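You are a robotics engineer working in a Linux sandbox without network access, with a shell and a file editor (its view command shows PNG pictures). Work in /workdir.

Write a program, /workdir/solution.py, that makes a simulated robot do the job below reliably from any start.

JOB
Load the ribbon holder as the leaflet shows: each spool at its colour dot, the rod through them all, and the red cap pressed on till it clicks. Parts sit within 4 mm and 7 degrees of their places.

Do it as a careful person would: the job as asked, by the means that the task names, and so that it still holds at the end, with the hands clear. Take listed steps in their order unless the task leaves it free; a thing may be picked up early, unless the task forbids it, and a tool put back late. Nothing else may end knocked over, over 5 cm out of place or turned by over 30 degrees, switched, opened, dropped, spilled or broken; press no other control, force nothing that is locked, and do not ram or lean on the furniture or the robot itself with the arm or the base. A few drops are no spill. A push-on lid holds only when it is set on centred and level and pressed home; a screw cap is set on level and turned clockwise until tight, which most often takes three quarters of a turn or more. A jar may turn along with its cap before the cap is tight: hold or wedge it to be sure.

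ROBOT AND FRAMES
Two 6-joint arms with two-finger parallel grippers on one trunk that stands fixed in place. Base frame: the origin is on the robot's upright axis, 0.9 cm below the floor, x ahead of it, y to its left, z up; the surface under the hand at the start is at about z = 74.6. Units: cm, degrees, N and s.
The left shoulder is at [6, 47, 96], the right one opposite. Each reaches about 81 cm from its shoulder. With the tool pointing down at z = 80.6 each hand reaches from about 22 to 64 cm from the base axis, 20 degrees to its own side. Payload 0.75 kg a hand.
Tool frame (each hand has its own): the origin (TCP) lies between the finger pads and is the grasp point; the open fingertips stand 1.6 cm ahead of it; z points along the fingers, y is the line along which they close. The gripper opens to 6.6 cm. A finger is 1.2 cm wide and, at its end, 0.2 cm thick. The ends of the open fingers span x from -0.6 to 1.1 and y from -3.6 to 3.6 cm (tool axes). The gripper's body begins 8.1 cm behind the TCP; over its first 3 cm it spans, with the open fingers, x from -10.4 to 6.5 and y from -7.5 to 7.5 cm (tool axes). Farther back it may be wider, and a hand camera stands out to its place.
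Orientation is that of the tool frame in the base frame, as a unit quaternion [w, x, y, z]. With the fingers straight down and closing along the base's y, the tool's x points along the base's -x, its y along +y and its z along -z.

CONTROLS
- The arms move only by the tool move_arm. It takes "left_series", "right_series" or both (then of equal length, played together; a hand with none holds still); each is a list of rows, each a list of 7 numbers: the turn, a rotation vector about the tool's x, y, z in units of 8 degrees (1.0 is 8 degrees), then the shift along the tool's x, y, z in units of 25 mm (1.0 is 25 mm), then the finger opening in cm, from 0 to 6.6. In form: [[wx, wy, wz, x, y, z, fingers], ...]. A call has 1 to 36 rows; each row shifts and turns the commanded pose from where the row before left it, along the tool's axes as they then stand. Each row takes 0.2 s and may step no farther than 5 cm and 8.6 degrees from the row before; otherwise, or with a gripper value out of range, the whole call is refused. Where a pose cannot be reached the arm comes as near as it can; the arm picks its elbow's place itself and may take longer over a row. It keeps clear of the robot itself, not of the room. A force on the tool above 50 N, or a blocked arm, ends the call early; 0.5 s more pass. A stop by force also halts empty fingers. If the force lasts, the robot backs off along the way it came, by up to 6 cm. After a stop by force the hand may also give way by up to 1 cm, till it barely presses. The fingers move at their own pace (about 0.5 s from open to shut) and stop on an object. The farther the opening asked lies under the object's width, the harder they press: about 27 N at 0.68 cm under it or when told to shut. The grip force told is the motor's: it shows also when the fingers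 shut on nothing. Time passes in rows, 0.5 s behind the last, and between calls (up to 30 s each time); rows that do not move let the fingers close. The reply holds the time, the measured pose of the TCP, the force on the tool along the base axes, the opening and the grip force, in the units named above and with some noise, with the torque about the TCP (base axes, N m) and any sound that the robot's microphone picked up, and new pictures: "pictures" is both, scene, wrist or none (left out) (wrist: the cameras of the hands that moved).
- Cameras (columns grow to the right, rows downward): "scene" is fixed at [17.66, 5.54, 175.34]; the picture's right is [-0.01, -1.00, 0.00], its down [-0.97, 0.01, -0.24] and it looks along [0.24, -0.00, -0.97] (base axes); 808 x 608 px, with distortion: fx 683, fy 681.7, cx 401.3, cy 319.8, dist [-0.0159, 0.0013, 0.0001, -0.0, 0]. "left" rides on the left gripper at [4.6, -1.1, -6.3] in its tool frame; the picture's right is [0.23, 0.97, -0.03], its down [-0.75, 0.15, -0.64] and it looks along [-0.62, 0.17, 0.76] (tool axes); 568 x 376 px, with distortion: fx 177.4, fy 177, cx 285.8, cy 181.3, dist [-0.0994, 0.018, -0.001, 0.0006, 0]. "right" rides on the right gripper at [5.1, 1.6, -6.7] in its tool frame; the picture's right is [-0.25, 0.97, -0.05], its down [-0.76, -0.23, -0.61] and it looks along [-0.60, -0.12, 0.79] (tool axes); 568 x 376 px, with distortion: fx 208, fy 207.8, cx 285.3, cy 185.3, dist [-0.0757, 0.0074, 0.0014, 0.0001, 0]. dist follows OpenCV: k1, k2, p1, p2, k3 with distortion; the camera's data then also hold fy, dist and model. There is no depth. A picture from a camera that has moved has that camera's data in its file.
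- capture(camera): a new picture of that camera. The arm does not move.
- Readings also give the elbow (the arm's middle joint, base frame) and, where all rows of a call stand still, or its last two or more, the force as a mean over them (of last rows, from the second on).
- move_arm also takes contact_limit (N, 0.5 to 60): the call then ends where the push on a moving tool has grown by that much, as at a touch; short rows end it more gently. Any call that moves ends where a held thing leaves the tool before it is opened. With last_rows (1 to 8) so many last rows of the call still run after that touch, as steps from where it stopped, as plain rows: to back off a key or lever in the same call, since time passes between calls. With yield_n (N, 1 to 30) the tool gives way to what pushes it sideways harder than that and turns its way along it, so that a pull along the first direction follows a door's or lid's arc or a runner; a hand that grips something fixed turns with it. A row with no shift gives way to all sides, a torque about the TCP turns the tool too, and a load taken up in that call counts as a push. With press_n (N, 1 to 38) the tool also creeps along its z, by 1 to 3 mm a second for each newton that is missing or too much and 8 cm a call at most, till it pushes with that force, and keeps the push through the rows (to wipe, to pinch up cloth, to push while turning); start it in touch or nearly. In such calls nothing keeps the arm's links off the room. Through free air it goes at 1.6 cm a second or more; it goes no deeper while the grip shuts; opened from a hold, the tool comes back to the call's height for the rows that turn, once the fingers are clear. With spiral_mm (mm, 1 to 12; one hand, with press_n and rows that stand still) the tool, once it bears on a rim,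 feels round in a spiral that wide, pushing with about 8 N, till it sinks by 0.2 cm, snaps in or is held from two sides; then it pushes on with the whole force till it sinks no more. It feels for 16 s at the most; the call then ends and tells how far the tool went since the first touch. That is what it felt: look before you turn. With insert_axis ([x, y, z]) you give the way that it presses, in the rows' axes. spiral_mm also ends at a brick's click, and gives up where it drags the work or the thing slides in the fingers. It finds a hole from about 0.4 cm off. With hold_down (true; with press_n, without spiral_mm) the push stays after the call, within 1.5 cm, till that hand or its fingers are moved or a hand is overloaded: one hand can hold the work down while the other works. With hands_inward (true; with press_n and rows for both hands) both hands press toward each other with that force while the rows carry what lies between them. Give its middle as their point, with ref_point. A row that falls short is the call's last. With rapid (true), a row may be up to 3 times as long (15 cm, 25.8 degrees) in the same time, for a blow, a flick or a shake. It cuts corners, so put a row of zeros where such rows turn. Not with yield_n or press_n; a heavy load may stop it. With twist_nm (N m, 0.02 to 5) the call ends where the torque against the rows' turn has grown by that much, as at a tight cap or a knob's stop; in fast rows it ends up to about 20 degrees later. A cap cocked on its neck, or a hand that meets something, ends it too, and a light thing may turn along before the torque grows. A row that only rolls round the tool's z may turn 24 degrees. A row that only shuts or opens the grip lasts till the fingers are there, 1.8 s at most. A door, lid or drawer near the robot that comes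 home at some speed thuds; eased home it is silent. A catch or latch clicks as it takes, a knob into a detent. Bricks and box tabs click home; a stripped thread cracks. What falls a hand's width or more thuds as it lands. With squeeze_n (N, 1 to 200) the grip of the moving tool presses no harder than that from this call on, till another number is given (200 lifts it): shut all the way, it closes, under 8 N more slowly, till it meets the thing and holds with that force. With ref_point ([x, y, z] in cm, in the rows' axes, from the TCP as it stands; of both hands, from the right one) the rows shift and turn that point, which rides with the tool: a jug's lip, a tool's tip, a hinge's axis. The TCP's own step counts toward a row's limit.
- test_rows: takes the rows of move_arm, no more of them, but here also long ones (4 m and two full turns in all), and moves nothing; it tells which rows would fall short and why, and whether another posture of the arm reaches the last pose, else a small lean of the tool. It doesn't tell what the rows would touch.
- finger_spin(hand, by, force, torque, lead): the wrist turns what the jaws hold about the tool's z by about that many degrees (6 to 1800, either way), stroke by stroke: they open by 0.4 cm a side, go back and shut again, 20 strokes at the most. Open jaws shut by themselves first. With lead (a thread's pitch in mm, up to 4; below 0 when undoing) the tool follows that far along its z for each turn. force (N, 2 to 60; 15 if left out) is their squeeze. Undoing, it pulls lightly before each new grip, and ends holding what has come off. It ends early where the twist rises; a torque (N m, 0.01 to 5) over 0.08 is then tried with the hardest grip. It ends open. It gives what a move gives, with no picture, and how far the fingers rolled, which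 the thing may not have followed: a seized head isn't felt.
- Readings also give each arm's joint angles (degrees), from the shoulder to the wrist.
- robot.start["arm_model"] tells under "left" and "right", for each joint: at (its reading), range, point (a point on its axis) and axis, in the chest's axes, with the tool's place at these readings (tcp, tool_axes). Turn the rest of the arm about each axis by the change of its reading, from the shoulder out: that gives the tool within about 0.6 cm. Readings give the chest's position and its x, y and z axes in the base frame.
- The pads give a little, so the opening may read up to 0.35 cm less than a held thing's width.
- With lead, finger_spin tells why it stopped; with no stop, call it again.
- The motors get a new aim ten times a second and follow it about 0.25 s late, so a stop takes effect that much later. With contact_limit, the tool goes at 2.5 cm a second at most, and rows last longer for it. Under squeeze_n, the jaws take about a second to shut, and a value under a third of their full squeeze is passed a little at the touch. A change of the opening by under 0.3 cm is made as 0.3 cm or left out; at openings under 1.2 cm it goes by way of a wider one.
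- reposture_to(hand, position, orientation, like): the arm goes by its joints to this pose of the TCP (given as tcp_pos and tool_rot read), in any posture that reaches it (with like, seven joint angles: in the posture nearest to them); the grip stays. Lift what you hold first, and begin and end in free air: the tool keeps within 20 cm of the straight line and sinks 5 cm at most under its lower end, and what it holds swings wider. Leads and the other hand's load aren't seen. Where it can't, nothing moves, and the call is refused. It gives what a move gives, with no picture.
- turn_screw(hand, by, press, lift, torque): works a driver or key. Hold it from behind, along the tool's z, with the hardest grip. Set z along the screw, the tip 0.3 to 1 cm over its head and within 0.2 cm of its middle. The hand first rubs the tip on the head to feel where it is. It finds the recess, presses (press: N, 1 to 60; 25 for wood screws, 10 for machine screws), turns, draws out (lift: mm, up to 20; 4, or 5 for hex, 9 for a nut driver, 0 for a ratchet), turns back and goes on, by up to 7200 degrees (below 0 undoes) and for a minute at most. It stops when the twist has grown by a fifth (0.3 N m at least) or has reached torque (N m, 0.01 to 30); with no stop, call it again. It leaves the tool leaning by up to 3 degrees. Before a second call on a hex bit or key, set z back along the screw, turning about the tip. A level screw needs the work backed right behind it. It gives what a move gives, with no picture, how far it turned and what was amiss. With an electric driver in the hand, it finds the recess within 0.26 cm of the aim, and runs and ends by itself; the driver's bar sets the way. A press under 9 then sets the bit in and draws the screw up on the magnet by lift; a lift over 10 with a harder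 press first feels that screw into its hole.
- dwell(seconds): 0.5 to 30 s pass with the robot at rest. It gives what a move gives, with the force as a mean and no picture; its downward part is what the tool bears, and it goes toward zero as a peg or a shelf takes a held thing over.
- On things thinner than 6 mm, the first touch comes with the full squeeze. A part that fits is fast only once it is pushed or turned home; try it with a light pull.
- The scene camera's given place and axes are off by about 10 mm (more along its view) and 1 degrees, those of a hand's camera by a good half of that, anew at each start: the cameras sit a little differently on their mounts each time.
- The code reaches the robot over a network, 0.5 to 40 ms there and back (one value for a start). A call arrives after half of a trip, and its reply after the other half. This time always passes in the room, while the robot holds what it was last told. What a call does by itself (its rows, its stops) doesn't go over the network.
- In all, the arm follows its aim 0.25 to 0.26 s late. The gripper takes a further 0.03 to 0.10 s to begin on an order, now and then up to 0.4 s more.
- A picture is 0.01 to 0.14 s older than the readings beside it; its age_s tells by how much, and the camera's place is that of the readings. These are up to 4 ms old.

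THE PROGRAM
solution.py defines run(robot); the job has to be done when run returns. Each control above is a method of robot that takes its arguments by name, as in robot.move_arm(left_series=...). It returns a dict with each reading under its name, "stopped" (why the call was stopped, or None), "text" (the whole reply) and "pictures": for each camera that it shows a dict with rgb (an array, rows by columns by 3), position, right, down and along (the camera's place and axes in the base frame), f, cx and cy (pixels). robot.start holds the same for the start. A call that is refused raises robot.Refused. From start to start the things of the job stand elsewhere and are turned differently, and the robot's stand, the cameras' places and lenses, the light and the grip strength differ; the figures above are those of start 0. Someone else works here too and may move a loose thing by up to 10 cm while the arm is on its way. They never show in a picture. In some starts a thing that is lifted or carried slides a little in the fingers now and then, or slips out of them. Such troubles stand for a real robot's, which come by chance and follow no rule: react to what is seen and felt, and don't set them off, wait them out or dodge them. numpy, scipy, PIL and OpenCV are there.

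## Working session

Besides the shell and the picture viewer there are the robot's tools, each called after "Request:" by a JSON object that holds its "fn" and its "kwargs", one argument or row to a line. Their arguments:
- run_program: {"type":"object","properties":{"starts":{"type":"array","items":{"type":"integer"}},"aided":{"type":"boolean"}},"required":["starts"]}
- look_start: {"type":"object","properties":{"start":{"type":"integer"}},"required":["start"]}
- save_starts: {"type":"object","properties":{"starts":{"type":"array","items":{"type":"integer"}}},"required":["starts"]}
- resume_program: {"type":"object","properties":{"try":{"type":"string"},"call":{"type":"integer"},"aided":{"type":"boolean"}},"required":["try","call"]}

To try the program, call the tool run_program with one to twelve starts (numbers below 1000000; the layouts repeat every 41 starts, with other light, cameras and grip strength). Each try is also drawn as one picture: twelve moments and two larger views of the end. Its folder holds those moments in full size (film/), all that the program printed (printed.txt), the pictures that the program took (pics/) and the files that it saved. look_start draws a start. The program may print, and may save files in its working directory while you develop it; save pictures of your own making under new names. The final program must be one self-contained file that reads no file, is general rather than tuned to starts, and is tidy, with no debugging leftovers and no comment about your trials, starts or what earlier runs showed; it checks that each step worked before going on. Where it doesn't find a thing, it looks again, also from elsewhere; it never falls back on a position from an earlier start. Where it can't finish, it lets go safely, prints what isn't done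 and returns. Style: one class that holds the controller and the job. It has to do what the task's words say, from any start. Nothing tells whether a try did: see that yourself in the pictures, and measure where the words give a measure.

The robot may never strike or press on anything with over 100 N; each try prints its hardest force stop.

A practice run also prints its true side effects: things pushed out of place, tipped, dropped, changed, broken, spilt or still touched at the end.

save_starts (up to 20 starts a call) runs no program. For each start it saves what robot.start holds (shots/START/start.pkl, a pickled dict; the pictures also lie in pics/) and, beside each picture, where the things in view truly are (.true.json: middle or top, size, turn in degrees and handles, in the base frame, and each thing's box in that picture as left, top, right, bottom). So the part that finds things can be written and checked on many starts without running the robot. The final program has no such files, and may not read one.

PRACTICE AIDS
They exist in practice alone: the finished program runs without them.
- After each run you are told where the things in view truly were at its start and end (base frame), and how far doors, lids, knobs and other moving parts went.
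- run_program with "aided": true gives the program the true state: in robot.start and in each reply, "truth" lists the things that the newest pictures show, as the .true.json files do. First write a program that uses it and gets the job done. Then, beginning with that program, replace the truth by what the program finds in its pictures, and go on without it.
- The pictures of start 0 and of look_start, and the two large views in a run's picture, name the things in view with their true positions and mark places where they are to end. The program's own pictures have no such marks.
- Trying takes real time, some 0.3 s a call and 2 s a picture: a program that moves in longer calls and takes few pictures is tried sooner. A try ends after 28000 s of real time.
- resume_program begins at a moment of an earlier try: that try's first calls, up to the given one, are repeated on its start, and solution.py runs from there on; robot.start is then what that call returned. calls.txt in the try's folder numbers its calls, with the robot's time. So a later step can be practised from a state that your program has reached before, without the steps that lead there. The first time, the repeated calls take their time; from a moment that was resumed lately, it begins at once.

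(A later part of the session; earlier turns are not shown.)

```bash
cd /workdir && cat dev/p6_look.py dev/p7_calib.py
```

```text
    # ------------------------------------------------------------ looking

    def picture(self, hand):
        self.play({hand: [still(self.arms[hand].opening)]}, pictures='wrist')
        return self.reply['pictures'][hand]

    def look(self, hand):
        view = make_view(self.picture(hand), self.pose(hand) @ self.arms[hand].mount, self.casts[hand])
        view.hand, view.reading = hand, self.reading(hand)
        view.blinds = sum((placed(finger_shape(self.width(side)), self.pose(side)) for side in SIDE), [])
        return view

    def overview(self):
        picture = self.robot.capture(camera='scene')['pictures']['scene']
        return make_view(picture, camera_pose(picture), self.casts['scene'])

    def viewpoint(self, hand, place, reach, heading, lean=-30, roll=0):
        """A pose, as near to these angles as the arm allows, that shows a place above the fingertips."""
        camera = self.arms[hand].mount[:3, 3]
        spot = camera + reach * turn(-20 * Y)[:3, 2] - 0.1 * reach * camera[1] * Y
        solids = self.solids()
        for change in sorted(grid((8, 3, 2), 1) * [15, 10, 12], key=lambda change: length(change * [0.5, 1, 1])):
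            pose = tool(place, *(change + [heading, lean, roll])) @ shift(-spot)
            if angle(pose[:3, 2], -Z) < 62 and leeway(hand, pose) > 6 and self.clearance(hand, pose, solids) > 2.5:
                return pose
        return None

    def look_at(self, hand, place, reach, *angles):
        pose = self.viewpoint(hand, place, reach, *(angles or [90 * SIDE[hand]]))
        if pose is None:
            return None
        self.arms[hand].opening = OPEN
        self.travel(hand, pose)
        return self.look(hand)

    def middle(self, name, pose=None):
        inside = (ROD_LENGTH / 2 - KNOB_HALF) * X * (name == ROD)
        return carry(self.poses[name] if pose is None else pose, inside * self.scale)

    def whereabouts(self):
        """The poses of the parts, with those in the hands where the hands have them."""
        return {**self.poses, **{arm.load: self.pose(hand) @ arm.grip for hand, arm in self.arms.items() if arm.load is not None}}

    def screens(self, name):
        """The other parts, which may hide this one."""
        return sum((placed(self.shapes[other], pose) for other, pose in self.whereabouts().items() if other != name), [])

    def dots_shown(self, view, holder):
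        """How much more the view shows the dots than bare wood, where they would be at this pose of the holder."""
        points = carry(holder, np.array([dot_place(slot) for slot in range(5)]) * self.scale)
        pixels = project(view, points)
        seen = in_sight(view, points + 0.1 * Z, placed(self.shapes[HOLDER], holder))
        return (likeness(view, np.array(self.order), pixels) - likeness(view, WOOD, pixels)) @ seen

    def spot(self, view, name):
        """First guesses at a part's pose from anywhere in a view, but not from the leaflet's pictures."""
        floor, form = self.board[2, 3], self.shapes[name]
        if name == HOLDER:
            return [max((pose, pose @ turn(180 * Z)), key=lambda pose: self.dots_shown(view, pose))
                    for pose in spot_holder(view, form, [floor])]
        if name == ROD:
            guesses = spot_rod(view, form, floor + 1.6)
        elif name == CAP:
            guesses = spot_drum(view, form, floor + 1.4, CAP_SLANTS)
        else:
            guesses = spot_ring(view, name, floor + SPOOL_HALF) + spot_drum(view, form, floor + SPOOL_RADIUS, SPOOL_SLANTS)
        taken, leaflet = self.screens(name) + TRUNK, placed(LEAFLET, self.board)
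        guesses = [guess for guess in guesses if distance(taken, guess[:3, 3]) > 0 and distance(leaflet, guess[:3, 3]) > -3]
        if name in THREADED and self.fitted:
            half = THREADED[name] / 2 * self.poses[HOLDER][:3, 0]
            guesses.append(search(view, form, shift(half) @ self.seat(name), np.linspace(-half, half, 80), taken)[0])
        return guesses

    def measure(self, view, name, guess, slack=0.6, rise=0.5):
        """Fits a part that lies near a guess, and notes its pose.  Tells whether it is there.

        `rise` is how far the rod's height may be off: a view that misses one of its ends tells little of that.
        """
        form, solids = self.shapes[name], self.screens(name)
        spread = {HOLDER: [0.5, 0.5, 5, 1, 1, 0.3], ROD: [0.01, 1, 5, 1, 1, rise], CAP: [0.01, 1, 6, 1, 1, 0.5]}.get(name, [0.01, 6, 6, 1, 1, 1])
        start, _ = search(view, form, guess, grid((slack, slack, min(slack, 0.6)), slack / 6), solids)
        found = fit([view], form, guess, np.array(spread), solids, start=start)
        plain = name == CAP and coloured(view, carry(found.pose, grid((0.5, 0.5, 0.5), 0.25)), RED) > 0.6
        if found.share < (0.25 if plain else 0.55) or found.count < {HOLDER: 35, CAP: 14, ROD: 12}.get(name, 20):
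            return False
        self.poses[name] = found.pose
        return True

    def confirm(self, hand, name, slack):
        """A part's pose as a hand sees it now; it has to be near where it was.  What hangs in the holder goes with it."""
        guide = HOLDER if self.threaded(name) else name
        relative = inverse(self.poses[guide]) @ self.poses[name]
        if not self.measure(self.look(hand), guide, self.poses[guide], slack, 0.1):
            raise RuntimeError(f'the {title(guide)} is not where it was')
        self.poses[name] = self.poses[guide] @ relative
        return self.poses[name]

    def see(self, view, name):
        """Notes a part's pose if it is anywhere in a view.  Where a part lies, the leaflet is not."""
        if not (name in self.poses and self.measure(view, name, self.poses[name])
                or any(self.measure(view, name, guess) for guess in self.spot(view, name))):
            return False
        for planes, _ in self.leaflet:
            gaps = planes @ self.poses[name][:, 3]
            planes[gaps.argmax(), 3] += max(0, SPOOL_RADIUS + 1.6 - gaps.max())
        return True

    def study_cap(self):
        """Finds out from slanted views which way the cap's hole points."""
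        place = np.r_[self.middle(CAP)[:2], self.board[2, 3] + 1.4]
        stations = [('left', 90, -58), ('left', -30, 25), ('right', 30, 25), ('right', -90, -58)]
        views = list(filter(None, (self.look_at(hand, place, 16, *angles) for hand, *angles in stations)))
        choices = [[match_cap(view, self.shapes[CAP], shift(place) @ slant, self.screens(CAP)) for view in views] for slant in CAP_SLANTS]
        matches = max(choices, key=lambda matches: sum(score for score, _ in matches))
        if sum(self.measure(view, CAP, pose) for view, (_, pose) in zip(views, matches)) < 2:
            raise RuntimeError('the cap is not seen clearly')

    def find(self, name):
        """Looks for a part: where it was last, where the scene camera shows it, then all over the table.  Gives the view."""
        def places():
            if name in self.poses:
                yield self.middle(name), 20
            self.park(*SIDE)
            for guess in self.spot(self.overview(), name):
                yield self.middle(name, guess), 22
            for x, y in product((0, -20, -40, 20, 40), (-6, 12)):
                yield carry(self.board, (x, y, 0)), 28

        for place, reach in places():
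            place[2] = self.board[2, 3] + 2
            views = (self.look_at(hand, place, reach) for hand in sorted(SIDE, key=lambda hand: length(place - shoulder(hand))))
            view = next(filter(None, views), None)
            if view and self.see(view, name):
                if name == CAP and not self.threaded(CAP):
                    self.study_cap()
                return view
        self.poses.pop(name, None)
        self.fitted.discard(name)
        raise RuntimeError(f'the {title(name)} is nowhere to be seen')

    # ------------------------------------------------------------ calibration

    def find_camera(self, hand):
        """Finds where a hand's camera sits from where it sees the fingertips."""
        picture = self.picture(hand)
        view = make_view(picture, inverse(self.reading(hand)) @ camera_pose(picture), self.casts[hand])
        fingers = shape([finger_shape(self.width(hand)).edges])
        start, _ = search(view, fingers, np.eye(4), grid((1.9, 1.3, 1.9), 0.16))
        found = fit([view], fingers, np.eye(4), np.repeat([0.2, 1], 3), reaches=(5, 3, 2), start=start)
        if self.arms[hand].mount is None or found.share > 0.85:
            self.arms[hand].mount = inverse(found.pose) @ view.pose

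    def rough_holder(self, view, guess):
        """Notes in a view where it shows the holder, whose size is not known yet.  Tells whether it does."""
        start, _ = search(view, self.shapes[HOLDER], guess, grid((3, 3, 1.8), 0.3))
        found = fit([view], self.shapes[HOLDER], guess, np.array([3, 3, 5, 2, 2, 3, 0.04]), (), (12, 8, 8, 5, 5, 3, 2), start)
        view.stretch = length(found.pose[:3, 0])
        view.holder = found.pose @ np.diag([1 / view.stretch, 1, 1, 1])
        return found.share > 0.7 and found.count > 120

    def first_sight(self):
        """Finds the holder, and with it the table's height, from well above the table."""
        for (x, y), hand in product(((38, 24), (38, 12), (34, 34), (28, 20)), ('right', 'left')):
            self.travel(hand, tool((x, y * SIDE[hand], 101), 100 * SIDE[hand], -38))
            view = self.look(hand)
            if any(self.rough_holder(view, guess) for guess in spot_holder(view, self.shapes[HOLDER], np.arange(64, 87, 1.5))):
                self.poses[HOLDER] = shift(view.holder[:3, 3]) @ turn(bearing(view.holder[:3, 0]) * Z)
                return view
        raise RuntimeError('the holder is nowhere to be seen')

    def adjust(self, views):
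        """Finds the joints' offsets, the holder's pose and its size that best explain these views of it.

        A view that disagrees with the others counts for little.  Gives the size, as a factor on the shape's.
        """
        guess = self.poses[HOLDER]
        seen = [(view.hand, joints_of_pose(view.hand, view.reading), inverse(view.holder) @ view.pose) for view in views]

        def unpack(values):
            return dict(zip(SIDE, values[:12].reshape(2, 6))), stepped(guess, np.r_[0, 0, values[12:16]]), 1 + values[16] / 50

        def misses(values):
            offsets, holder, size = unpack(values)
            errors = []
            for hand, joints, camera in seen:
                camera = holder @ shift((size - 1) * camera[:3, 3]) @ camera
                error = step_between(camera, pose_of_joints(hand, joints + offsets[hand]) @ self.arms[hand].mount)
                error /= np.repeat([0.4, 0.15], 3)
                errors.append(error / (1 + (length(error) / 5) ** 2) ** 0.25)
            return np.concatenate([*errors, values[:12] / np.tile([1, 1, 1, 2, 2, 2], 2), values[12:16] / 10, values[16:] / 2])

        offsets, self.poses[HOLDER], size = unpack(least_squares(misses, np.zeros(17), ftol=1e-4, max_nfev=20).x)
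        for hand, arm in self.arms.items():
            arm.aim = pose_of_joints(hand, joints_of_pose(hand, arm.aim) + offsets[hand] - arm.offset)
            arm.offset = offsets[hand]
        for view in views:
            change = self.corrected(view.hand, view.reading) @ self.arms[view.hand].mount @ inverse(view.pose)
            view.pose, view.holder, view.blinds = change @ view.pose, change @ view.holder, placed(SimpleNamespace(solids=view.blinds), change)
        return size

    def set_board(self, pose):
        self.board, self.leaflet = pose, placed(LEAFLET, pose)

    def find_board(self, views):
        """The board's pose: x along it to the robot's right, y toward the leaflet."""
        holder = self.poses[HOLDER]
        plans = np.array([plan_view(view, holder[2, 3]) for view in views])
        blue = (plans == BOARD).sum(0) > 0.5 * (plans == WHITE).sum(0)
        patch = patches(cleaned(blue, 2, 1.5), plans[0])[0]
        self.set_board(shift(patch.place + holder[2, 3] * Z) @ turn((patch.heading % 180 - 180) * Z))

    def read_dots(self, views):
        """The dots' colours from the knob's end, and the half turn, if any, that puts them on the holder's -y."""
        spots = np.array([dot_place(slot) for slot in range(5)])[:, None] + grid((0.2, 0.2, 0), 0.2)
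        choices = []
        for half_turn in (np.eye(4), turn(180 * Z)):
            votes = np.zeros((len(HUES), 5))
            for view in views:
                points = carry(view.holder @ half_turn, spots * self.scale)
                seen = in_sight(view, points + 0.1 * Z, placed(self.shapes[HOLDER], view.holder))
                votes += [(likeness(view, paint, project(view, points)) * seen).sum(1) for paint in range(len(HUES))]
            votes = np.log(votes / votes.sum(0) + 1e-6)
            choices += [(votes[order, range(5)].sum(), order, half_turn) for order in permutations(COLOURS)]
        return max(choices, key=lambda choice: choice[0])[1:]

    def set_scale(self, scale):
        self.scale = scale
        forms = {HOLDER: holder_shape(self.order), ROD: ROD_SHAPE, CAP: CAP_SHAPE, **{c: spool_shape(c) for c in COLOURS}}
        self.shapes = {name: scaled(form, scale) for name, form in forms.items()}

    def circle_holder(self):
        """Views of the holder from many sides, by both hands, that agree on where it stands."""
        self.park(*SIDE)
        overview = self.overview()
        views = [self.first_sight()]
        self.find_board([overview, *views])
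        stations = [(27, 90, -35, 0), (21, 130, -45, 0), (19, 90, -50, 0), (20, 80, -20, 12), (21, 30, -25, 0), (23, -20, 5, 0), (24, -60, 20, 0)]
        for hand, (reach, heading, lean, roll) in [*product(('right', 'left'), stations), ('right', (22, 90, -35, 0))]:
            view = self.look_at(hand, self.middle(HOLDER) + 2 * Z, reach, heading * SIDE[hand], lean, roll * SIDE[hand])
            if view and self.rough_holder(view, self.poses[HOLDER]):
                views.append(view)
                self.adjust(views)
        places = np.array([view.holder[:2, 3] for view in views])
        agree = length(places - np.median(places, 0)) < 0.8
        views = list(compress(views, agree))
        if any(sum(view.hand == hand for view in views) < 5 for hand in SIDE) or views[-1].hand != 'right':
            raise RuntimeError('the views of the holder disagree')
        self.find_board([overview, *views])
        return views

    def find_parts(self, views):
        """Notes where the loose parts lie.  Those that lie on their rests tell the board's place better than its edges do."""
        for name in (ROD, CAP, *COLOURS):
            found = any(self.see(view, name) for view in views) or self.attempt(self.find, name)
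            if found and name in RESTING:
                miss = (self.middle(name) - carry(self.board, RESTING[name] * self.scale)) * [1, 1, 0]
                if length(miss) < 4.5:
                    self.set_board(shift(miss) @ self.board)

    def survey(self):
        """Calibrates both arms on the holder, reads its dots and finds the other parts."""
        for hand in SIDE:
            self.find_camera(hand)
        self.set_scale(np.ones(3))
        views = self.circle_holder()
        self.set_scale(np.array([np.median([view.stretch for view in views]), 1, 1]))
        self.order, half_turn = self.read_dots(views)
        self.set_scale(self.scale)
        self.poses[HOLDER] = self.poses[HOLDER] @ half_turn
        for view in views:
            view.holder = fit([view], self.shapes[HOLDER], view.holder @ half_turn, np.repeat([3, 2], 3), reaches=(3, 2)).pose
        self.set_scale(self.scale * self.adjust(views))
        self.find_parts(views[::-2])
```

```bash
cd /workdir && cat dev/p8_grip.py dev/p9_job.py
```

```text
    # ------------------------------------------------------------ picking up and putting down

    def holds(self, name, pose, hands, grips):
        """For each hand and grip that can hold a part at a pose: a rating, and the tool's pose at the best turn round the part."""
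        if name != HOLDER:
            pose = aimed(pose[:3, 3], pose[:3, 0], Z if abs(pose[2, 0]) < 0.95 else X)
        solids, found = self.solids(name), {}
        for hand, (index, way), spin in product(hands, enumerate(grips), range(0, 1 if name == HOLDER else 360, 10)):
            hold = pose @ turn(spin * X) @ way.pose
            if angle(hold[:3, 2], -Z) > 50 or abs(hold[2, 1]) > 0.19:
                continue
            path = [hold @ shift(-back * Z) for back in (0, 3, 6)]
            ease = min(leeway(hand, step) for step in [*path, shift(8 * Z) @ hold])
            if ease > 1:
                room = min(self.clearance(hand, step, solids, min(way.width + 1.6, OPEN)) for step in path)
                rating = min(ease / 8, room + 0.3, 1) + min(ease, 30) / 60 + min(room, 2) / 4 - 4 * abs(hold[2, 1]) - 1 - hold[2, 2]
                rating -= sum(length(step_between(snag, hold) / np.repeat([35, 2.5], 3)) < 1 for snag in self.snags) / 2
                if room > -0.3 and rating > found.get((hand, index), [-np.inf])[0]:
                    found[hand, index] = rating, hold
        return found

    def pick(self, hand, name, way, hold):
        """Takes a part by a grip, at about the given pose of the tool, looking twice on the way."""
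        arm, width = self.arms[hand], way.width * self.scale[1]
        self.poses[name], narrow = hold @ inverse(way.pose), min(width + 1.6, OPEN)
        arm.opening = OPEN if self.clearance(hand, hold @ shift(-3 * Z), self.solids(name)) > 0.4 else narrow
        self.travel(hand, hold @ shift(-6 * Z))
        hold = self.confirm(hand, name, 1.5) @ way.pose
        self.slide(hand, hold @ shift(-4.5 * Z))
        self.settle(hand, hold @ shift(-3 * Z), -1.5 * hold[:3, 2], 0.15)
        hold = self.confirm(hand, name, 0.4) @ way.pose
        arm.opening = narrow
        self.snags.append(hold)  # a hold that fails stays on this list, and others are preferred to it
        for back in (1.5, 0):
            self.slide(hand, hold @ shift(-back * Z), 0.5)
            self.check_free(hand, 0.9)
        self.open_to(hand, max(width - 1.2, 0), 0.4)
        if not width - 0.5 < self.width(hand) < width + 0.3:
            raise RuntimeError(f'the fingers did not get the {title(name)}')
        self.snags.pop()
        miss = step_between(self.pose(hand), hold) * BETWEEN_PADS
        arm.load, arm.grip, arm.source = name, stepped(np.eye(4), miss) @ inverse(way.pose), hold

    def release(self, hand):
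        """Opens the fingers and draws them back."""
        arm = self.arms[hand]
        if arm.load is not None:
            self.poses[arm.load] = self.pose(hand) @ arm.grip
        arm.load = arm.source = None
        self.open_to(hand, min(self.width(hand) + 1.6, OPEN), 0.31)
        self.slide(hand, shift(3 * Z) @ arm.aim @ shift(-2 * Z))

    def put_down(self, hand, hold):
        self.slide(hand, shift(3 * Z) @ self.arms[hand].aim)
        self.travel(hand, shift(2 * Z) @ hold)
        self.slide(hand, shift(-0.25 * Z) @ hold, 0.4)
        self.relax(hand)
        self.release(hand)

    def in_way(self, name, pose):
        """The other parts that lie too near for a part to be laid at a pose."""
        points = carry(pose, self.shapes[name].edges[::3, :3])
        return [other for other in self.poses if other != name and length(self.middle(other) - self.middle(name, pose)) < 20
                and distance(placed(self.shapes[other], self.poses[other]), points).min() < 1.6]

    def places(self, name, headings):
        """Poses in which a part can lie on the board, clear of the rests of rod and cap; the nearest first."""
        poses, (off_rests, off_edges) = [], {HOLDER: (0.9, 1), ROD: (4.5, 5.5), CAP: (4.5, 5.5)}.get(name, (2.5, 1))
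        for place, heading in product(grid((24, 12, 0), 1.25), headings):
            pose = shift(carry(self.board, place)) @ turn(heading * Z) @ LYING[name]
            points = carry(inverse(self.board) @ pose, self.shapes[name].edges[::5, :3])
            if abs(points[:, 1]).max() < 16 - off_edges and distance(RESTS.solids, points).min() > off_rests:
                poses.append(pose)
        return sorted(poses, key=lambda pose: length(self.middle(name, pose) - self.middle(name)))

    def relocate(self, name, goals, worth, grips=None):
        """Moves a part to the first of some poses that is free, well in reach and of good worth, or else to the best."""
        grips, best, move = grips or MOVING_GRIPS[name], -1, None
        here = self.holds(name, self.poses[name], SIDE, grips)
        for goal in goals:
            if best >= min(best_rating(here), 1.1):
                break
            value = -1 if self.in_way(name, goal) else worth(goal)
            there = self.holds(name, goal, SIDE, grips) if value > best else {}
            for key in sorted(here.keys() & there.keys()):
                rating = min(value, here[key][0], there[key][0])
                if rating > best:
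                    best, move = rating, (*key, here[key][1], there[key][1])
        if move is None:
            raise RuntimeError(f'the {title(name)} is out of reach')
        hand, index, start, end = move
        self.pick(hand, name, grips[index], start)
        self.put_down(hand, end)

    def lay_ready(self, name, hands, grips, moving_grips=None):
        """Lays a part where one of the hands can take it by one of the grips."""
        self.relocate(name, self.places(name, [-90]), lambda pose: best_rating(self.holds(name, pose, hands, grips)), moving_grips)
        self.find(name)

    def fetch(self, name, hands, grips):
        """Takes a part that has been found by one of the grips, in one of the hands.  Gives the hand."""
        if best_rating(self.holds(name, self.poses[name], hands, grips)) < 0:
            self.lay_ready(name, hands, grips)
        holds = self.holds(name, self.poses[name], hands, grips)
        if not holds:
            raise RuntimeError(f'the {title(name)} cannot be gripped')
        hand, index = max(holds, key=lambda key: holds[key][0])
        self.pick(hand, name, grips[index], holds[hand, index][1])
        return hand

    # ------------------------------------------------------------ the holder

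    def on_holder(self, x, z=HOLE_Z):
        return self.poses[HOLDER] @ shift(np.array([x, 0, z]) * self.scale)

    def seat(self, name):
        """Where a part belongs."""
        if name in COLOURS:
            return self.on_holder((self.order.index(name) - 2) * PITCH, SEAT_Z)
        return self.on_holder({ROD: -KNOB_HALF, CAP: ROD_HOME - CAP_DEPTH + CAP_HALF}[name] - WALL_OUT)

    def on_axis(self, name):
        """The pose in line with the holder's holes that is nearest to a part's."""
        return self.seat(name) @ shift(step_between(self.seat(name), self.poses[name])[3] * X)

    def threaded(self, name):
        """Tells whether this is the rod with its tip in the holder, or the cap on the rod."""
        if name not in THREADED:
            return False
        step = step_between(self.seat(name), self.whereabouts()[name])
        return abs(step[3]) < abs(THREADED[name]) * self.scale[0] and length(step[4:]) < 1.2

    def at_home(self, name):
        return self.threaded(name) and abs(step_between(self.seat(name), self.poses[name])[3]) < 0.9

    def at_seat(self, hand, along, across=0, up=0):
        """The hand's pose that has its load this far from its seat."""
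        return self.seat(self.arms[hand].load) @ shift((along, across, up)) @ inverse(self.arms[hand].grip)

    def work_rating(self, holder):
        """How well the hands can work along the holder's axis at this pose: 0 is barely, and over 1 each reaches every slot."""
        stations = [('left', -27, KNOB_GRIP), ('left', -18, KNOB_GRIP), ('left', -7, KNOB_GRIP), ('right', 7, CAP_GRIP),
                    ('right', 13, CAP_GRIP), *((hand, slot * PITCH * SIDE[hand], SPOOL_GRIPS[hand]) for slot in (0, 2) for hand in SIDE)]
        poses = [(hand, holder @ shift((x, 0, HOLE_Z)) @ way.pose) for hand, x, way in stations]
        ratings = [min(leeway(hand, pose) / 12, self.clearance(hand, pose, TRUNK + self.leaflet) / 3, 1) for hand, pose in poses]
        return min(ratings[:-2]) + min(ratings[-2:]) / 2

    def set_holder(self):
        """Moves the holder toward where both hands can work on it, with the knob's end to the left.  Tells whether it had to."""
        now, grips = self.work_rating(self.poses[HOLDER]), MOVING_GRIPS[HOLDER]
        if now > 1.15:
            return False
        goal = max(self.places(HOLDER, [-90]), key=lambda pose: self.work_rating(pose) - 0.3 * len(self.in_way(HOLDER, pose)))
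        if now > self.work_rating(goal) - 0.3:
            return False
        for name in self.in_way(HOLDER, goal):
            self.find(name)
            self.relocate(name, self.places(name, [-90]), lambda pose: length(self.middle(name, pose) - goal[:3, 3]) - 13)
        last = self.holds(HOLDER, goal, SIDE, grips)
        if best_rating(self.holds(HOLDER, self.poses[HOLDER], SIDE, grips), last) > 0.5:
            self.relocate(HOLDER, [goal], lambda pose: np.inf)
        else:
            self.relocate(HOLDER, self.places(HOLDER, range(-180, 180, 30))[:1500],
                          lambda pose: max(best_rating(self.holds(HOLDER, pose, SIDE, grips), last), -angle(pose[:3, 0], -Y) / 200))
        return True

    # ------------------------------------------------------------ the spools

    def seat_rolls(self, colour):
        """The hands that reach a spool's seat, each with the least turn round the holder's axis that it needs."""
        return {hand: roll for hand, roll in product(SIDE, (16, 8, 0))
                if leeway(hand, self.seat(colour) @ turn(roll * X) @ SPOOL_GRIPS[hand].pose) > 2}

    def gauge(self, hand):
        """Measures how a spool lies in a hand.  The middle of the rim under the camera is left out: it looks like the ring."""
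        arm, view = self.arms[hand], self.look(hand)
        spool, guess = self.shapes[arm.load], self.pose(hand) @ arm.grip
        unclear = (spool.edges[:, 0] * SIDE[hand] < 0) & (abs(spool.edges[:, 1]) < 1.8) & (spool.edges[:, -1] == OUTLINE)
        form = SimpleNamespace(edges=spool.edges[~unclear], solids=spool.solids)
        shifts = grid((0.9, 0, 0.9), 0.06) @ self.pose(hand)[:3, :3].T
        starts = [search(view, form, guess @ turn(tilt * Y), shifts, gap=1.5)[0] for tilt in (0, -5, 5, -10, 10, -16, 16)]
        fits = [fit([view], form, start, np.array([0.01, 3, 2, 0.5, 0.1, 0.5]), reaches=(4, 3, 2)) for start in starts]
        found = max(fits, key=lambda found: found.count - 4 * np.sqrt(abs(step_between(guess, found.pose)[1])))
        if found.share < 0.5:
            raise RuntimeError(f'the {title(arm.load)} lies askew in the hand')
        arm.grip = inverse(self.pose(hand)) @ found.pose

    def lower_spool(self, hand, start, end):
        """Lowers a spool between two offsets from its seat.  Tells whether it got down.

        If it lands on an edge, it is slid to and fro along the holder until it drops.
        """
        self.confirm(hand, HOLDER, 0.6)
        top, bottom = self.at_seat(hand, *start), self.at_seat(hand, *end)
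        self.settle(hand, top, unit((top - bottom)[:3, 3]), [0.07, 0.25, 0.3])
        along, way = end[0], 0
        for _ in range(40):
            self.slide(hand, self.at_seat(hand, along, *end[1:]), 0.3, onward=True)
            if self.pose(hand)[2, 3] - bottom[2, 3] < 0.6:
                return True
            if abs(along) > 2:
                way = -np.sign(along)
            elif not way or abs(self.ahead(hand)) > 0.45:
                way = -np.sign(self.ahead(hand))
            along += 0.2 * way
        return False

    def try_slot(self, hand):
        """Brings the held spool down into its slot; an end spool is drawn against its wall.  Tells whether it is in."""
        slot = self.order.index(self.arms[hand].load)
        inward = {0: 1, 4: -1}.get(slot, 0)
        off_wall = inward * (0.15 if self.order[slot + inward] in self.fitted else 0.5)
        self.travel(hand, self.at_seat(hand, off_wall, 0, 6.5))
        down = (self.lower_spool(hand, (off_wall, 0, 5.8), (off_wall, 0, 3.7))
                and self.lower_spool(hand, (0.8 * off_wall, 0, 1.7 + abs(inward)), (-0.6 * inward, 0, 0.1)))
        self.relax(hand)
        return down

    def seat_spool(self, colour):
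        rolls = self.seat_rolls(colour)
        self.find(colour)
        hand = self.fetch(colour, rolls, list(SPOOL_GRIPS.values()))
        arm = self.arms[hand]
        arm.grip = aimed(arm.grip[:3, 3], arm.grip[:3, 0] * np.sign(arm.grip[2, 0]) * SIDE[hand], X - Z) @ turn(-rolls[hand] * X)
        for _ in range(2):
            self.travel(hand, self.at_seat(hand, 0, -9, 7))
            self.gauge(hand)
            if self.try_slot(hand):
                self.fitted.add(colour)
                self.release(hand)
                return
        raise RuntimeError(f'the {title(colour)} does not go into its slot')

    # ------------------------------------------------------------ the rod and the cap

    def ahead(self, hand):
        """How far along the holder's axis a hand's load is from its seat."""
        return step_between(self.seat(self.arms[hand].load), self.pose(hand) @ self.arms[hand].grip)[3]

    def sight(self, hand, other):
        """Measures with the other hand's camera, from the side and from above, how a hand's load lies to the holder."""
        arm, side, views, holders = self.arms[hand], SIDE[hand], [], []
        for heading, lean in ((45, 30), (-90, -45)):
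            view = self.look_at(other, self.on_holder(-side * (WALL_OUT + 1))[:3, 3], 19, side * heading, lean)
            if not view or not self.measure(view, HOLDER, self.poses[HOLDER]):
                raise RuntimeError('the holder is not where it was')
            views.append(view)
            holders.append(self.poses[HOLDER])
        views[0].pose = holders[1] @ inverse(holders[0]) @ views[0].pose
        found = fit(views, self.shapes[arm.load], self.pose(hand) @ arm.grip, np.array([0.01, 5, 2, 0.4, 0.3, 0.3]),
                    self.screens(arm.load), (16, 12, 8, 5, 3, 2))
        if found.share < 0.5:
            raise RuntimeError(f'the {arm.load} is not seen in the hand')
        arm.grip = inverse(self.pose(hand)) @ aimed(found.pose[:3, 3], found.pose[:3, 0])

    def line_up(self, hand, other):
        """Brings a hand's load in line with the holes, just short of the place along them where it first touches."""
        side, contact = SIDE[hand], THREADED[self.arms[hand].load] * self.scale[0]
        self.slide(hand, shift(3 * Z) @ self.arms[hand].aim)
        self.travel(hand, self.at_seat(hand, contact - 4.5 * side))
        self.settle(hand, self.at_seat(hand, contact - 3 * side), -side * self.poses[HOLDER][:3, 0], 0.12)
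        self.sight(hand, other)
        self.settle(hand, self.at_seat(hand, contact - 0.8 * side), -side * self.poses[HOLDER][:3, 0], [0.2, 0.07, 0.07], 5)

    def back_holder(self):
        """Sets the right hand's fingers behind the holder, to both sides of where the rod comes out."""
        backstop = self.on_holder(WALL_OUT + 0.1, 2.7) @ tool(0 * X, 0, -35) @ shift((-0.9, 0, -FINGERTIP))
        self.arms['right'].opening = 3
        self.travel('right', shift(2 * self.poses[HOLDER][:3, 0]) @ backstop)
        self.slide('right', backstop, 0.4)

    def push_rod(self, slant):
        """Pushes the rod, turned by a slant about its middle, as far as it goes.  Tells whether it is home."""
        middle = self.middle(ROD, np.eye(4))

        def hold(along):
            return self.seat(ROD) @ shift(along * X + middle) @ turn(slant) @ shift(-middle) @ inverse(self.arms['left'].grip)

        for along in np.arange(self.ahead('left') - 1, 2, 1):
            self.slide('left', hold(along), 0.35)
            if along - self.ahead('left') > 1.2:
                break
            self.learn_lag('left', hold(self.ahead('left')), 0.7)
        self.relax('left')
        self.confirm('right', HOLDER, 1.2)
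        return self.ahead('left') > -0.8

    def insert_rod(self):
        self.find(ROD)
        self.fetch(ROD, ['left'], [KNOB_GRIP])
        if not self.threaded(ROD):
            self.line_up('left', 'right')
        self.back_holder()
        if not any(self.push_rod(slant) for slant in (0.4 * Y, 2.2 * Y, -1.8 * Y, 2 * Z, -2 * Z, 4 * Y)):
            self.slide('left', self.at_seat('left', -ROD_HOME - 3), 0.5)
            self.fitted.clear()
            raise RuntimeError('the rod does not go through the spools')
        self.fitted.add(ROD)
        self.release('left')
        self.release('right')

    def press_cap(self):
        """Pushes the cap on, harder step by step, while the left hand keeps the knob in place.  Tells whether it has clicked."""
        knob = self.pose('left')
        for along in np.arange(self.ahead('right'), -8, -0.3):
            self.follow({'left': [knob], 'right': line(self.arms['right'].aim, self.at_seat('right', along), 0.16, 2)}, onward=True)
            print('PRESS', round(along, 1), np.array([self.ahead('left'), self.ahead('right')]), *[step_between(self.seat(a.load), self.pose(h) @ a.grip)[[1, 2, 4, 5]] for h, a in self.arms.items()], self.reply['left_wrist_force'], self.reply['right_wrist_force'])
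            entered = self.ahead('right') < CAP_DEPTH / 2
            if self.clicked or self.ahead('right') - along > (5 if entered else 2.5):
                break
            self.learn_lag('left', knob, most=12)
            self.learn_lag('right', self.at_seat('right', self.ahead('right')), most=12)
        self.relax(*SIDE)
        return self.clicked

    def fit_cap(self):
        self.find(CAP)
        self.clicked = self.clicked and self.at_home(CAP)
        if self.threaded(CAP):
            self.pick('right', CAP, CAP_GRIP, self.on_axis(CAP) @ CAP_GRIP.pose)
        else:
            if distance(placed(RESTS, self.board), self.middle(CAP)) < 3.5 and abs(self.poses[CAP][2, 0]) < 0.5:
                self.lay_ready(CAP, ['right'], [CAP_GRIP], END_GRIPS)
            self.fetch(CAP, ['right'], [CAP_GRIP])
            self.line_up('right', 'left')
        sighted = self.poses[HOLDER]
        self.pick('left', ROD, KNOB_GRIP, self.on_axis(ROD) @ KNOB_GRIP.pose)
        self.poses[HOLDER] = sighted
        if not self.press_cap():
            self.slide('right', self.at_seat('right', CAP_DEPTH + 2))
            raise RuntimeError('the cap does not click')
        self.fitted.add(CAP)
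        self.release('right')
        self.release('left')

    # ------------------------------------------------------------ the whole job

    def in_place(self, view, colour):
        """Tells whether a view shows a spool in its slot."""
        score = search(view, self.shapes[colour], self.seat(colour), grid((0.2, 0.3, 0), 0.1), self.screens(colour))[1]
        seen_elsewhere = colour in self.poses and colour not in self.fitted
        return score * checks_shown(view, self.seat(colour)) > (0.05 if seen_elsewhere else 0.02)

    def stays(self, view, name):
        """Tells whether the rod or the cap was fitted and still is, looking again if this view doesn't show it."""
        if name in self.fitted:
            if not self.measure(view, name, self.seat(name)):
                self.find(name)
            if not self.at_home(name):
                self.fitted.remove(name)
        return name in self.fitted

    def missing(self):
        """Looks at the holder.  Gives the parts that are not in their places, in the order in which they go in."""
        view = self.find(HOLDER)
        self.poses.update({name: self.seat(name) for name in self.fitted})
        if not self.stays(view, CAP) and not self.stays(view, ROD):
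            self.fitted = {colour for colour in COLOURS if self.in_place(view, colour)}
        return [name for name in (*(self.order[slot] for slot in (0, 4, 2, 1, 3)), ROD, CAP) if name not in self.fitted]

    def let_go(self):
        """Opens the hands, after putting back what they still hold if the holder doesn't bear it."""
        for hand, arm in self.arms.items():
            if arm.opening < OPEN and (arm.load is None or self.threaded(arm.load) or self.width(hand) < arm.opening + 0.4):
                self.release(hand)
        for hand, arm in self.arms.items():
            if arm.load is not None:
                self.put_down(hand, arm.source)

    def work(self):
        """Does the job from wherever it stands, looking after each step what is left to do."""
        self.let_go()
        if not self.order:
            self.survey()
        for _ in range(12):
            missing = self.missing()
            if not missing:
                return
            if missing[0] == CAP:
                self.fit_cap()
            elif missing[0] == ROD:
                self.insert_rod()
            elif self.fitted or not self.set_holder():
                self.seat_spool(missing[0])
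        raise RuntimeError('the parts do not stay in their places')

    def attempt(self, action, *arguments):
        """Tells whether an action went without trouble."""
        try:
            action(*arguments)
        except (RuntimeError, self.robot.Refused) as trouble:
            print(f'Trouble: {trouble}.')
            return False
        return True

    def run(self):
        for _ in range(ATTEMPTS):
            if self.attempt(self.work):
                break
        self.attempt(self.let_go)
        self.attempt(self.park, *SIDE)
        undone = [title(name) for name in (*COLOURS, ROD, CAP) if name not in self.fitted]
        print('Not fitted: ' + ', '.join(undone) + '.' if undone else 'The holder is loaded.')


def run(robot):
    RibbonJob(robot).run()
```

```bash
cd /workdir && cat tmp/stub.py; echo ------; cat tmp/stub_drop.py; echo -----; cat dev/wrap.py; echo ----; cat tmp/ctx.sh; cat dev/build.sh; grep -n -i "blocked" runs/016_start33/log.txt | cut -c1-250 | head -20
```

```text
import sys; sys.path.insert(0,'/workdir/dev')
import wrap
def run(robot):
    wrap.go(robot)
------
import sys; sys.path.insert(0,'/workdir/dev')
import wrap
def run(robot):
    wrap.go(robot,drops=True)
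-----
"""Development wrapper: logs calls, truth and fits."""
from dbg import *
import time,traceback,inspect
def tpose(t,sc):
    c=np.array(t['centre'],float);n=t['name']
    if 'holder' in n: return c-[0,0,2.983*sc[1]]
    return c
def tname(n): return {'holder':'ribbon holder','rod':'ribbon rod','cap':'rod end cap'}.get(n) or COLOURS[n]+' ribbon spool'
class Spy:
    def __init__(s,r): s.r=r;s.start=r.start;s.Refused=r.Refused;s.n=0;s.log=[('start',{},r.start)];s.truth={t['name']:t for t in r.start.get('truth',[])}
    def note(s,d):
        for t in d.get('truth') or []:
            o=s.truth.get(t['name']);s.truth[t['name']]=t
            if o and (length(np.subtract(o['centre'],t['centre']))>.35 or abs(o['tilt']-t['tilt'])>3): print(f'      ~[{s.n}]',t['name'],o['centre'],'->',t['centre'],'yaw',t['yaw'],'tilt',t['tilt'])
    def __getattr__(s,name):
        def f(**k):
            d=getattr(s.r,name)(**k);s.n+=1;s.log.append((name,k,d));s.note(d)
            ex={x:d[x] for x in d if x not in s.start and 'mean' not in x and 'allow' not in x and x not in('taken','stops so far')}
            if ex or d['stopped']: print(f'  [{s.n}] !!',d['stopped'],ex)
            return d
        return f
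class Dropper:
    """Test rig: lets chosen loads fall in mid-carry and reports it like a slip."""
    def __init__(s,r,seed):
        s.r=r;s.start=r.start;s.Refused=r.Refused;s.cmd={h:readpose(r.start,h) for h in SIDE};s.rng=g=np.random.default_rng(seed);s.J=None;s.armed=None
        c=g.permutation(5);s.todo={int(c[0]):1,int(c[1]):int(g.integers(1,3)),ROD:1,CAP:int(g.integers(1,3))}
    def capture(s,**k): return s.r.capture(**k)
    def send(s,**k):
        d=s.r.move_arm(**k)
        for h in SIDE:
            for row in k.get(h+'_series',[]): s.cmd[h]=stepped(s.cmd[h],np.array(row[:6])*np.repeat([8,2.5],3))
            if d['stopped'] and h+'_series' in k: s.cmd[h]=readpose(d,h)
        return d
    def move_arm(s,**k):
        h=s.armed
        if h is None or h+'_series' not in k: return s.send(**k)
        s.armed=None;rows=k[h+'_series'];rows=rows[:int(s.rng.integers(2,max(3,len(rows))))];w=rows[-1][6]
        print('DROP',h,s.J.arms[h].load,len(rows),'of',len(k[h+'_series']))
        s.send(**{h+'_series':rows+[still(min(w+2.6,6.6))]});d=s.send(**{h+'_series':[still(w)]*2})
        s.send(**{h+'_series':[[*map(float,step_between(s.cmd[h],readpose(d,h))/np.repeat([8,2.5],3)),w]]})
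        return {**d,'stopped':'test drop'}
def brief(x):
    if isinstance(x,np.ndarray): return str(x[:3,3]) if x.shape==(4,4) else str(x) if x.size<8 else '..'
    if isinstance(x,list) and all(isinstance(y,(int,str)) for y in x): return str(x)
    if isinstance(x,(SimpleNamespace,list,dict)) or callable(x): return '.'
    if isinstance(x,tuple): return '('+','.join(map(brief,x))+')'
    if isinstance(x,float): return f'{x:.2f}'
    return str(x)
QUIET={'reading','corrected','pose','width','rows','follow','learn_lag','hand_balls','clearance','solids','lifted','route','viewpoint','middle','on_holder','work_rating','seat','spool_grip','set_scale','spot','see','park','look','holds','in_way','places','screens','dots_shown','rod_at','rod_depth','seat_rolls','overview','confirm','rough_holder','at_seat','ahead','attempt','step','let_go','picture','whereabouts','threaded','on_axis','check_free','in_place','at_home','play','stays'}
SAVE={'insert_rod','fit_cap','press_cap','set_holder','seat_spool'}
def go(robot,main=None,quiet=(),state=None,drops=False):
    if drops: robot=Dropper(robot,int(os.getcwd().split('start')[-1]))
    out=sys.stdout;sys.stdout=open('log.txt','w',buffering=1)
    spy=Spy(robot);spy.start.setdefault('pictures',{});J=RibbonJob(spy);os.makedirs('dbg',exist_ok=True);cnt=[0];fit0=job.fit;t0=time.time();depth=[0]
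    keys=[k for k in J.__dict__ if k not in('robot','reply')]
    if state: J.__dict__.update(pickle.load(open(state,'rb')));J.set_scale(J.scale)
    def fit(views,form,guess,spread,solids=(),*a,**k):
        r=fit0(views,form,guess,spread,solids,*a,**k);cnt[0]+=1
        name=next((n for n,f in J.shapes.items() if f is form),'x');txt=f'{cnt[0]} c{spy.n} {title(name)} {r.count} {r.share:.2f}'
        t=spy.truth.get(tname(name)) if name!='x' else None;e=''
        if t: e=f"err {J.middle(name,r.pose)-tpose(t,J.scale)} true yaw {t['yaw']} tilt {t['tilt']}"
        ax=r.pose[:3,0]
        print('  '*depth[0]+'fit',txt,'at',r.pose[:3,3],f'ax {bearing(ax):.1f}/{90-angle(ax,Z):.1f}','d',step_between(guess,r.pose),e)
        cv2.imwrite(f'dbg/{cnt[0]:03d}.jpg',np.hstack([draw(v,[(form,r.pose)],solids,size=(568//len(views),376),text=txt) for v in views]))
        return r
    job.fit=fit
    def wrap(n,f):
        def g(*a,**k):
            if n in SAVE: pickle.dump({k:J.__dict__[k] for k in keys},open(f'state_{spy.n}.pkl','wb'))
            leaf=n in('slide','settle','travel','open_to')
            head='  '*depth[0]+f'[{spy.n}] {n}('+','.join(map(brief,a))+')'
            if not leaf and n!='measure': print(head)
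            depth[0]+=1
            try: r=f(*a,**k)
            except RuntimeError as e:
                if not hasattr(e,'told'): e.told=1;print('RAISED',e,'in',n)
                raise
            finally: depth[0]-=1
            if n=='open_to': print(head,'->',J.width(a[0]))
            elif leaf: p=J.pose(a[0]);print(head,f'..{spy.n} miss',p[:3,3]-a[1][:3,3],step_between(a[1],p)[:3],'F',J.reply[a[0]+'_wrist_force'])
            elif n=='adjust': print('  '*depth[0]+'  ',r,J.arms['left'].offset,J.arms['right'].offset,J.poses['holder'][:3,3])
            elif r is not None and n not in('measure','look_at','rough_holder'): print('  '*depth[0]+f'{n} ->',brief(r))
            if n=='survey':
                b=spy.truth.get('blue project board');print('scale',np.round(J.scale,4).tolist(),'order',[COLOURS[c] for c in J.order],'board',J.board[:3,3],bearing(J.board[:3,0]),b and (b['size'][0]/70/1.0175,b['size'][1]/32/.992,b['centre'],b['yaw'],b['foot_top_z']))
            return r
        return g
    for n,f in inspect.getmembers(J,inspect.ismethod):
        if n not in QUIET and n not in quiet and not n.startswith('_'): setattr(J,n,wrap(n,f))
    if drops:
        robot.J=J;travel=J.travel
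        def tr(h,g):
            n=J.arms[h].load
            if n in robot.todo:
                robot.todo[n]-=1
                if robot.todo[n]==0: robot.armed=h
            return travel(h,g)
        J.travel=tr
    try: (main or (lambda J:J.run()))(J)
    except Exception: traceback.print_exc(file=sys.stdout)
    print('calls',spy.n,'real',round(time.time()-t0),'cpu',round(time.process_time()),'sim',J.reply['time_s'])
    sys.stdout=out
    for l in open('log.txt'):
        if l.startswith(('Trouble','Not fitted','The holder','calls','Traceback')) or 'Error' in l: print(l.rstrip()[:130])
    if type(robot).__name__!='Replay': pickle.dump(spy.log,open('log.pkl','wb'))
----
#!/bin/sh
# ctx.sh run pattern before after [nth]
f=runs/$(echo $1 | sed 's/_/_start/')/log.txt; n=$(grep -n "$2" $f | sed -n "${5:-1}p" | cut -d: -f1); sed -n "$((n-$3)),$((n+$4))p" $f | sed 's/^ *//; s/  */ /g; s/ribbon //; s/\[ /[/g' | cut -c1-200
#!/bin/sh
cd /workdir/dev && cat p[0-9]_*.py > job.py
322:  [140] !! stopped in row 29 (right hand): the arm was blocked (hand on something outside); the commanded pose is now the measured one {'stopped in row 29 (right hand)': 'the arm was blocked (hand on something outside); the commanded pose is now 
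323:RAISED stopped in row 29 (right hand): the arm was blocked (hand on something outside); the commanded pose is now the measured one in travel
324:Trouble: stopped in row 29 (right hand): the arm was blocked (hand on something outside); the commanded pose is now the measured one.
340:  [147] !! stopped in row 30 (right hand): the arm was blocked; the commanded pose is now the measured one {'stopped in row 30 (right hand)': 'the arm was blocked; the commanded pose is now the measured one'}
341:RAISED stopped in row 30 (right hand): the arm was blocked; the commanded pose is now the measured one in travel
342:Trouble: stopped in row 30 (right hand): the arm was blocked; the commanded pose is now the measured one.
363:  [157] !! stopped in row 29 (right hand): the arm was blocked; the commanded pose is now the measured one {'stopped in row 29 (right hand)': 'the arm was blocked; the commanded pose is now the measured one'}
364:RAISED stopped in row 29 (right hand): the arm was blocked; the commanded pose is now the measured one in travel
365:Trouble: stopped in row 29 (right hand): the arm was blocked; the commanded pose is now the measured one.
386:  [167] !! stopped in row 29 (right hand): the arm was blocked; the commanded pose is now the measured one {'stopped in row 29 (right hand)': 'the arm was blocked; the commanded pose is now the measured one'}
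387:RAISED stopped in row 29 (right hand): the arm was blocked; the commanded pose is now the measured one in travel
388:Trouble: stopped in row 29 (right hand): the arm was blocked; the commanded pose is now the measured one.
404:  [174] !! stopped in row 31 (right hand): the arm was blocked; the commanded pose is now the measured one {'stopped in row 31 (right hand)': 'the arm was blocked; the commanded pose is now the measured one'}
405:RAISED stopped in row 31 (right hand): the arm was blocked; the commanded pose is now the measured one in travel
406:Trouble: stopped in row 31 (right hand): the arm was blocked; the commanded pose is now the measured one.
427:  [184] !! stopped in row 29 (right hand): the arm was blocked; the commanded pose is now the measured one {'stopped in row 29 (right hand)': 'the arm was blocked; the commanded pose is now the measured one'}
428:RAISED stopped in row 29 (right hand): the arm was blocked; the commanded pose is now the measured one in travel
429:Trouble: stopped in row 29 (right hand): the arm was blocked; the commanded pose is now the measured one.
450:  [194] !! stopped in row 29 (right hand): the arm was blocked; the commanded pose is now the measured one {'stopped in row 29 (right hand)': 'the arm was blocked; the commanded pose is now the measured one'}
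451:RAISED stopped in row 29 (right hand): the arm was blocked; the commanded pose is now the measured one in travel
```

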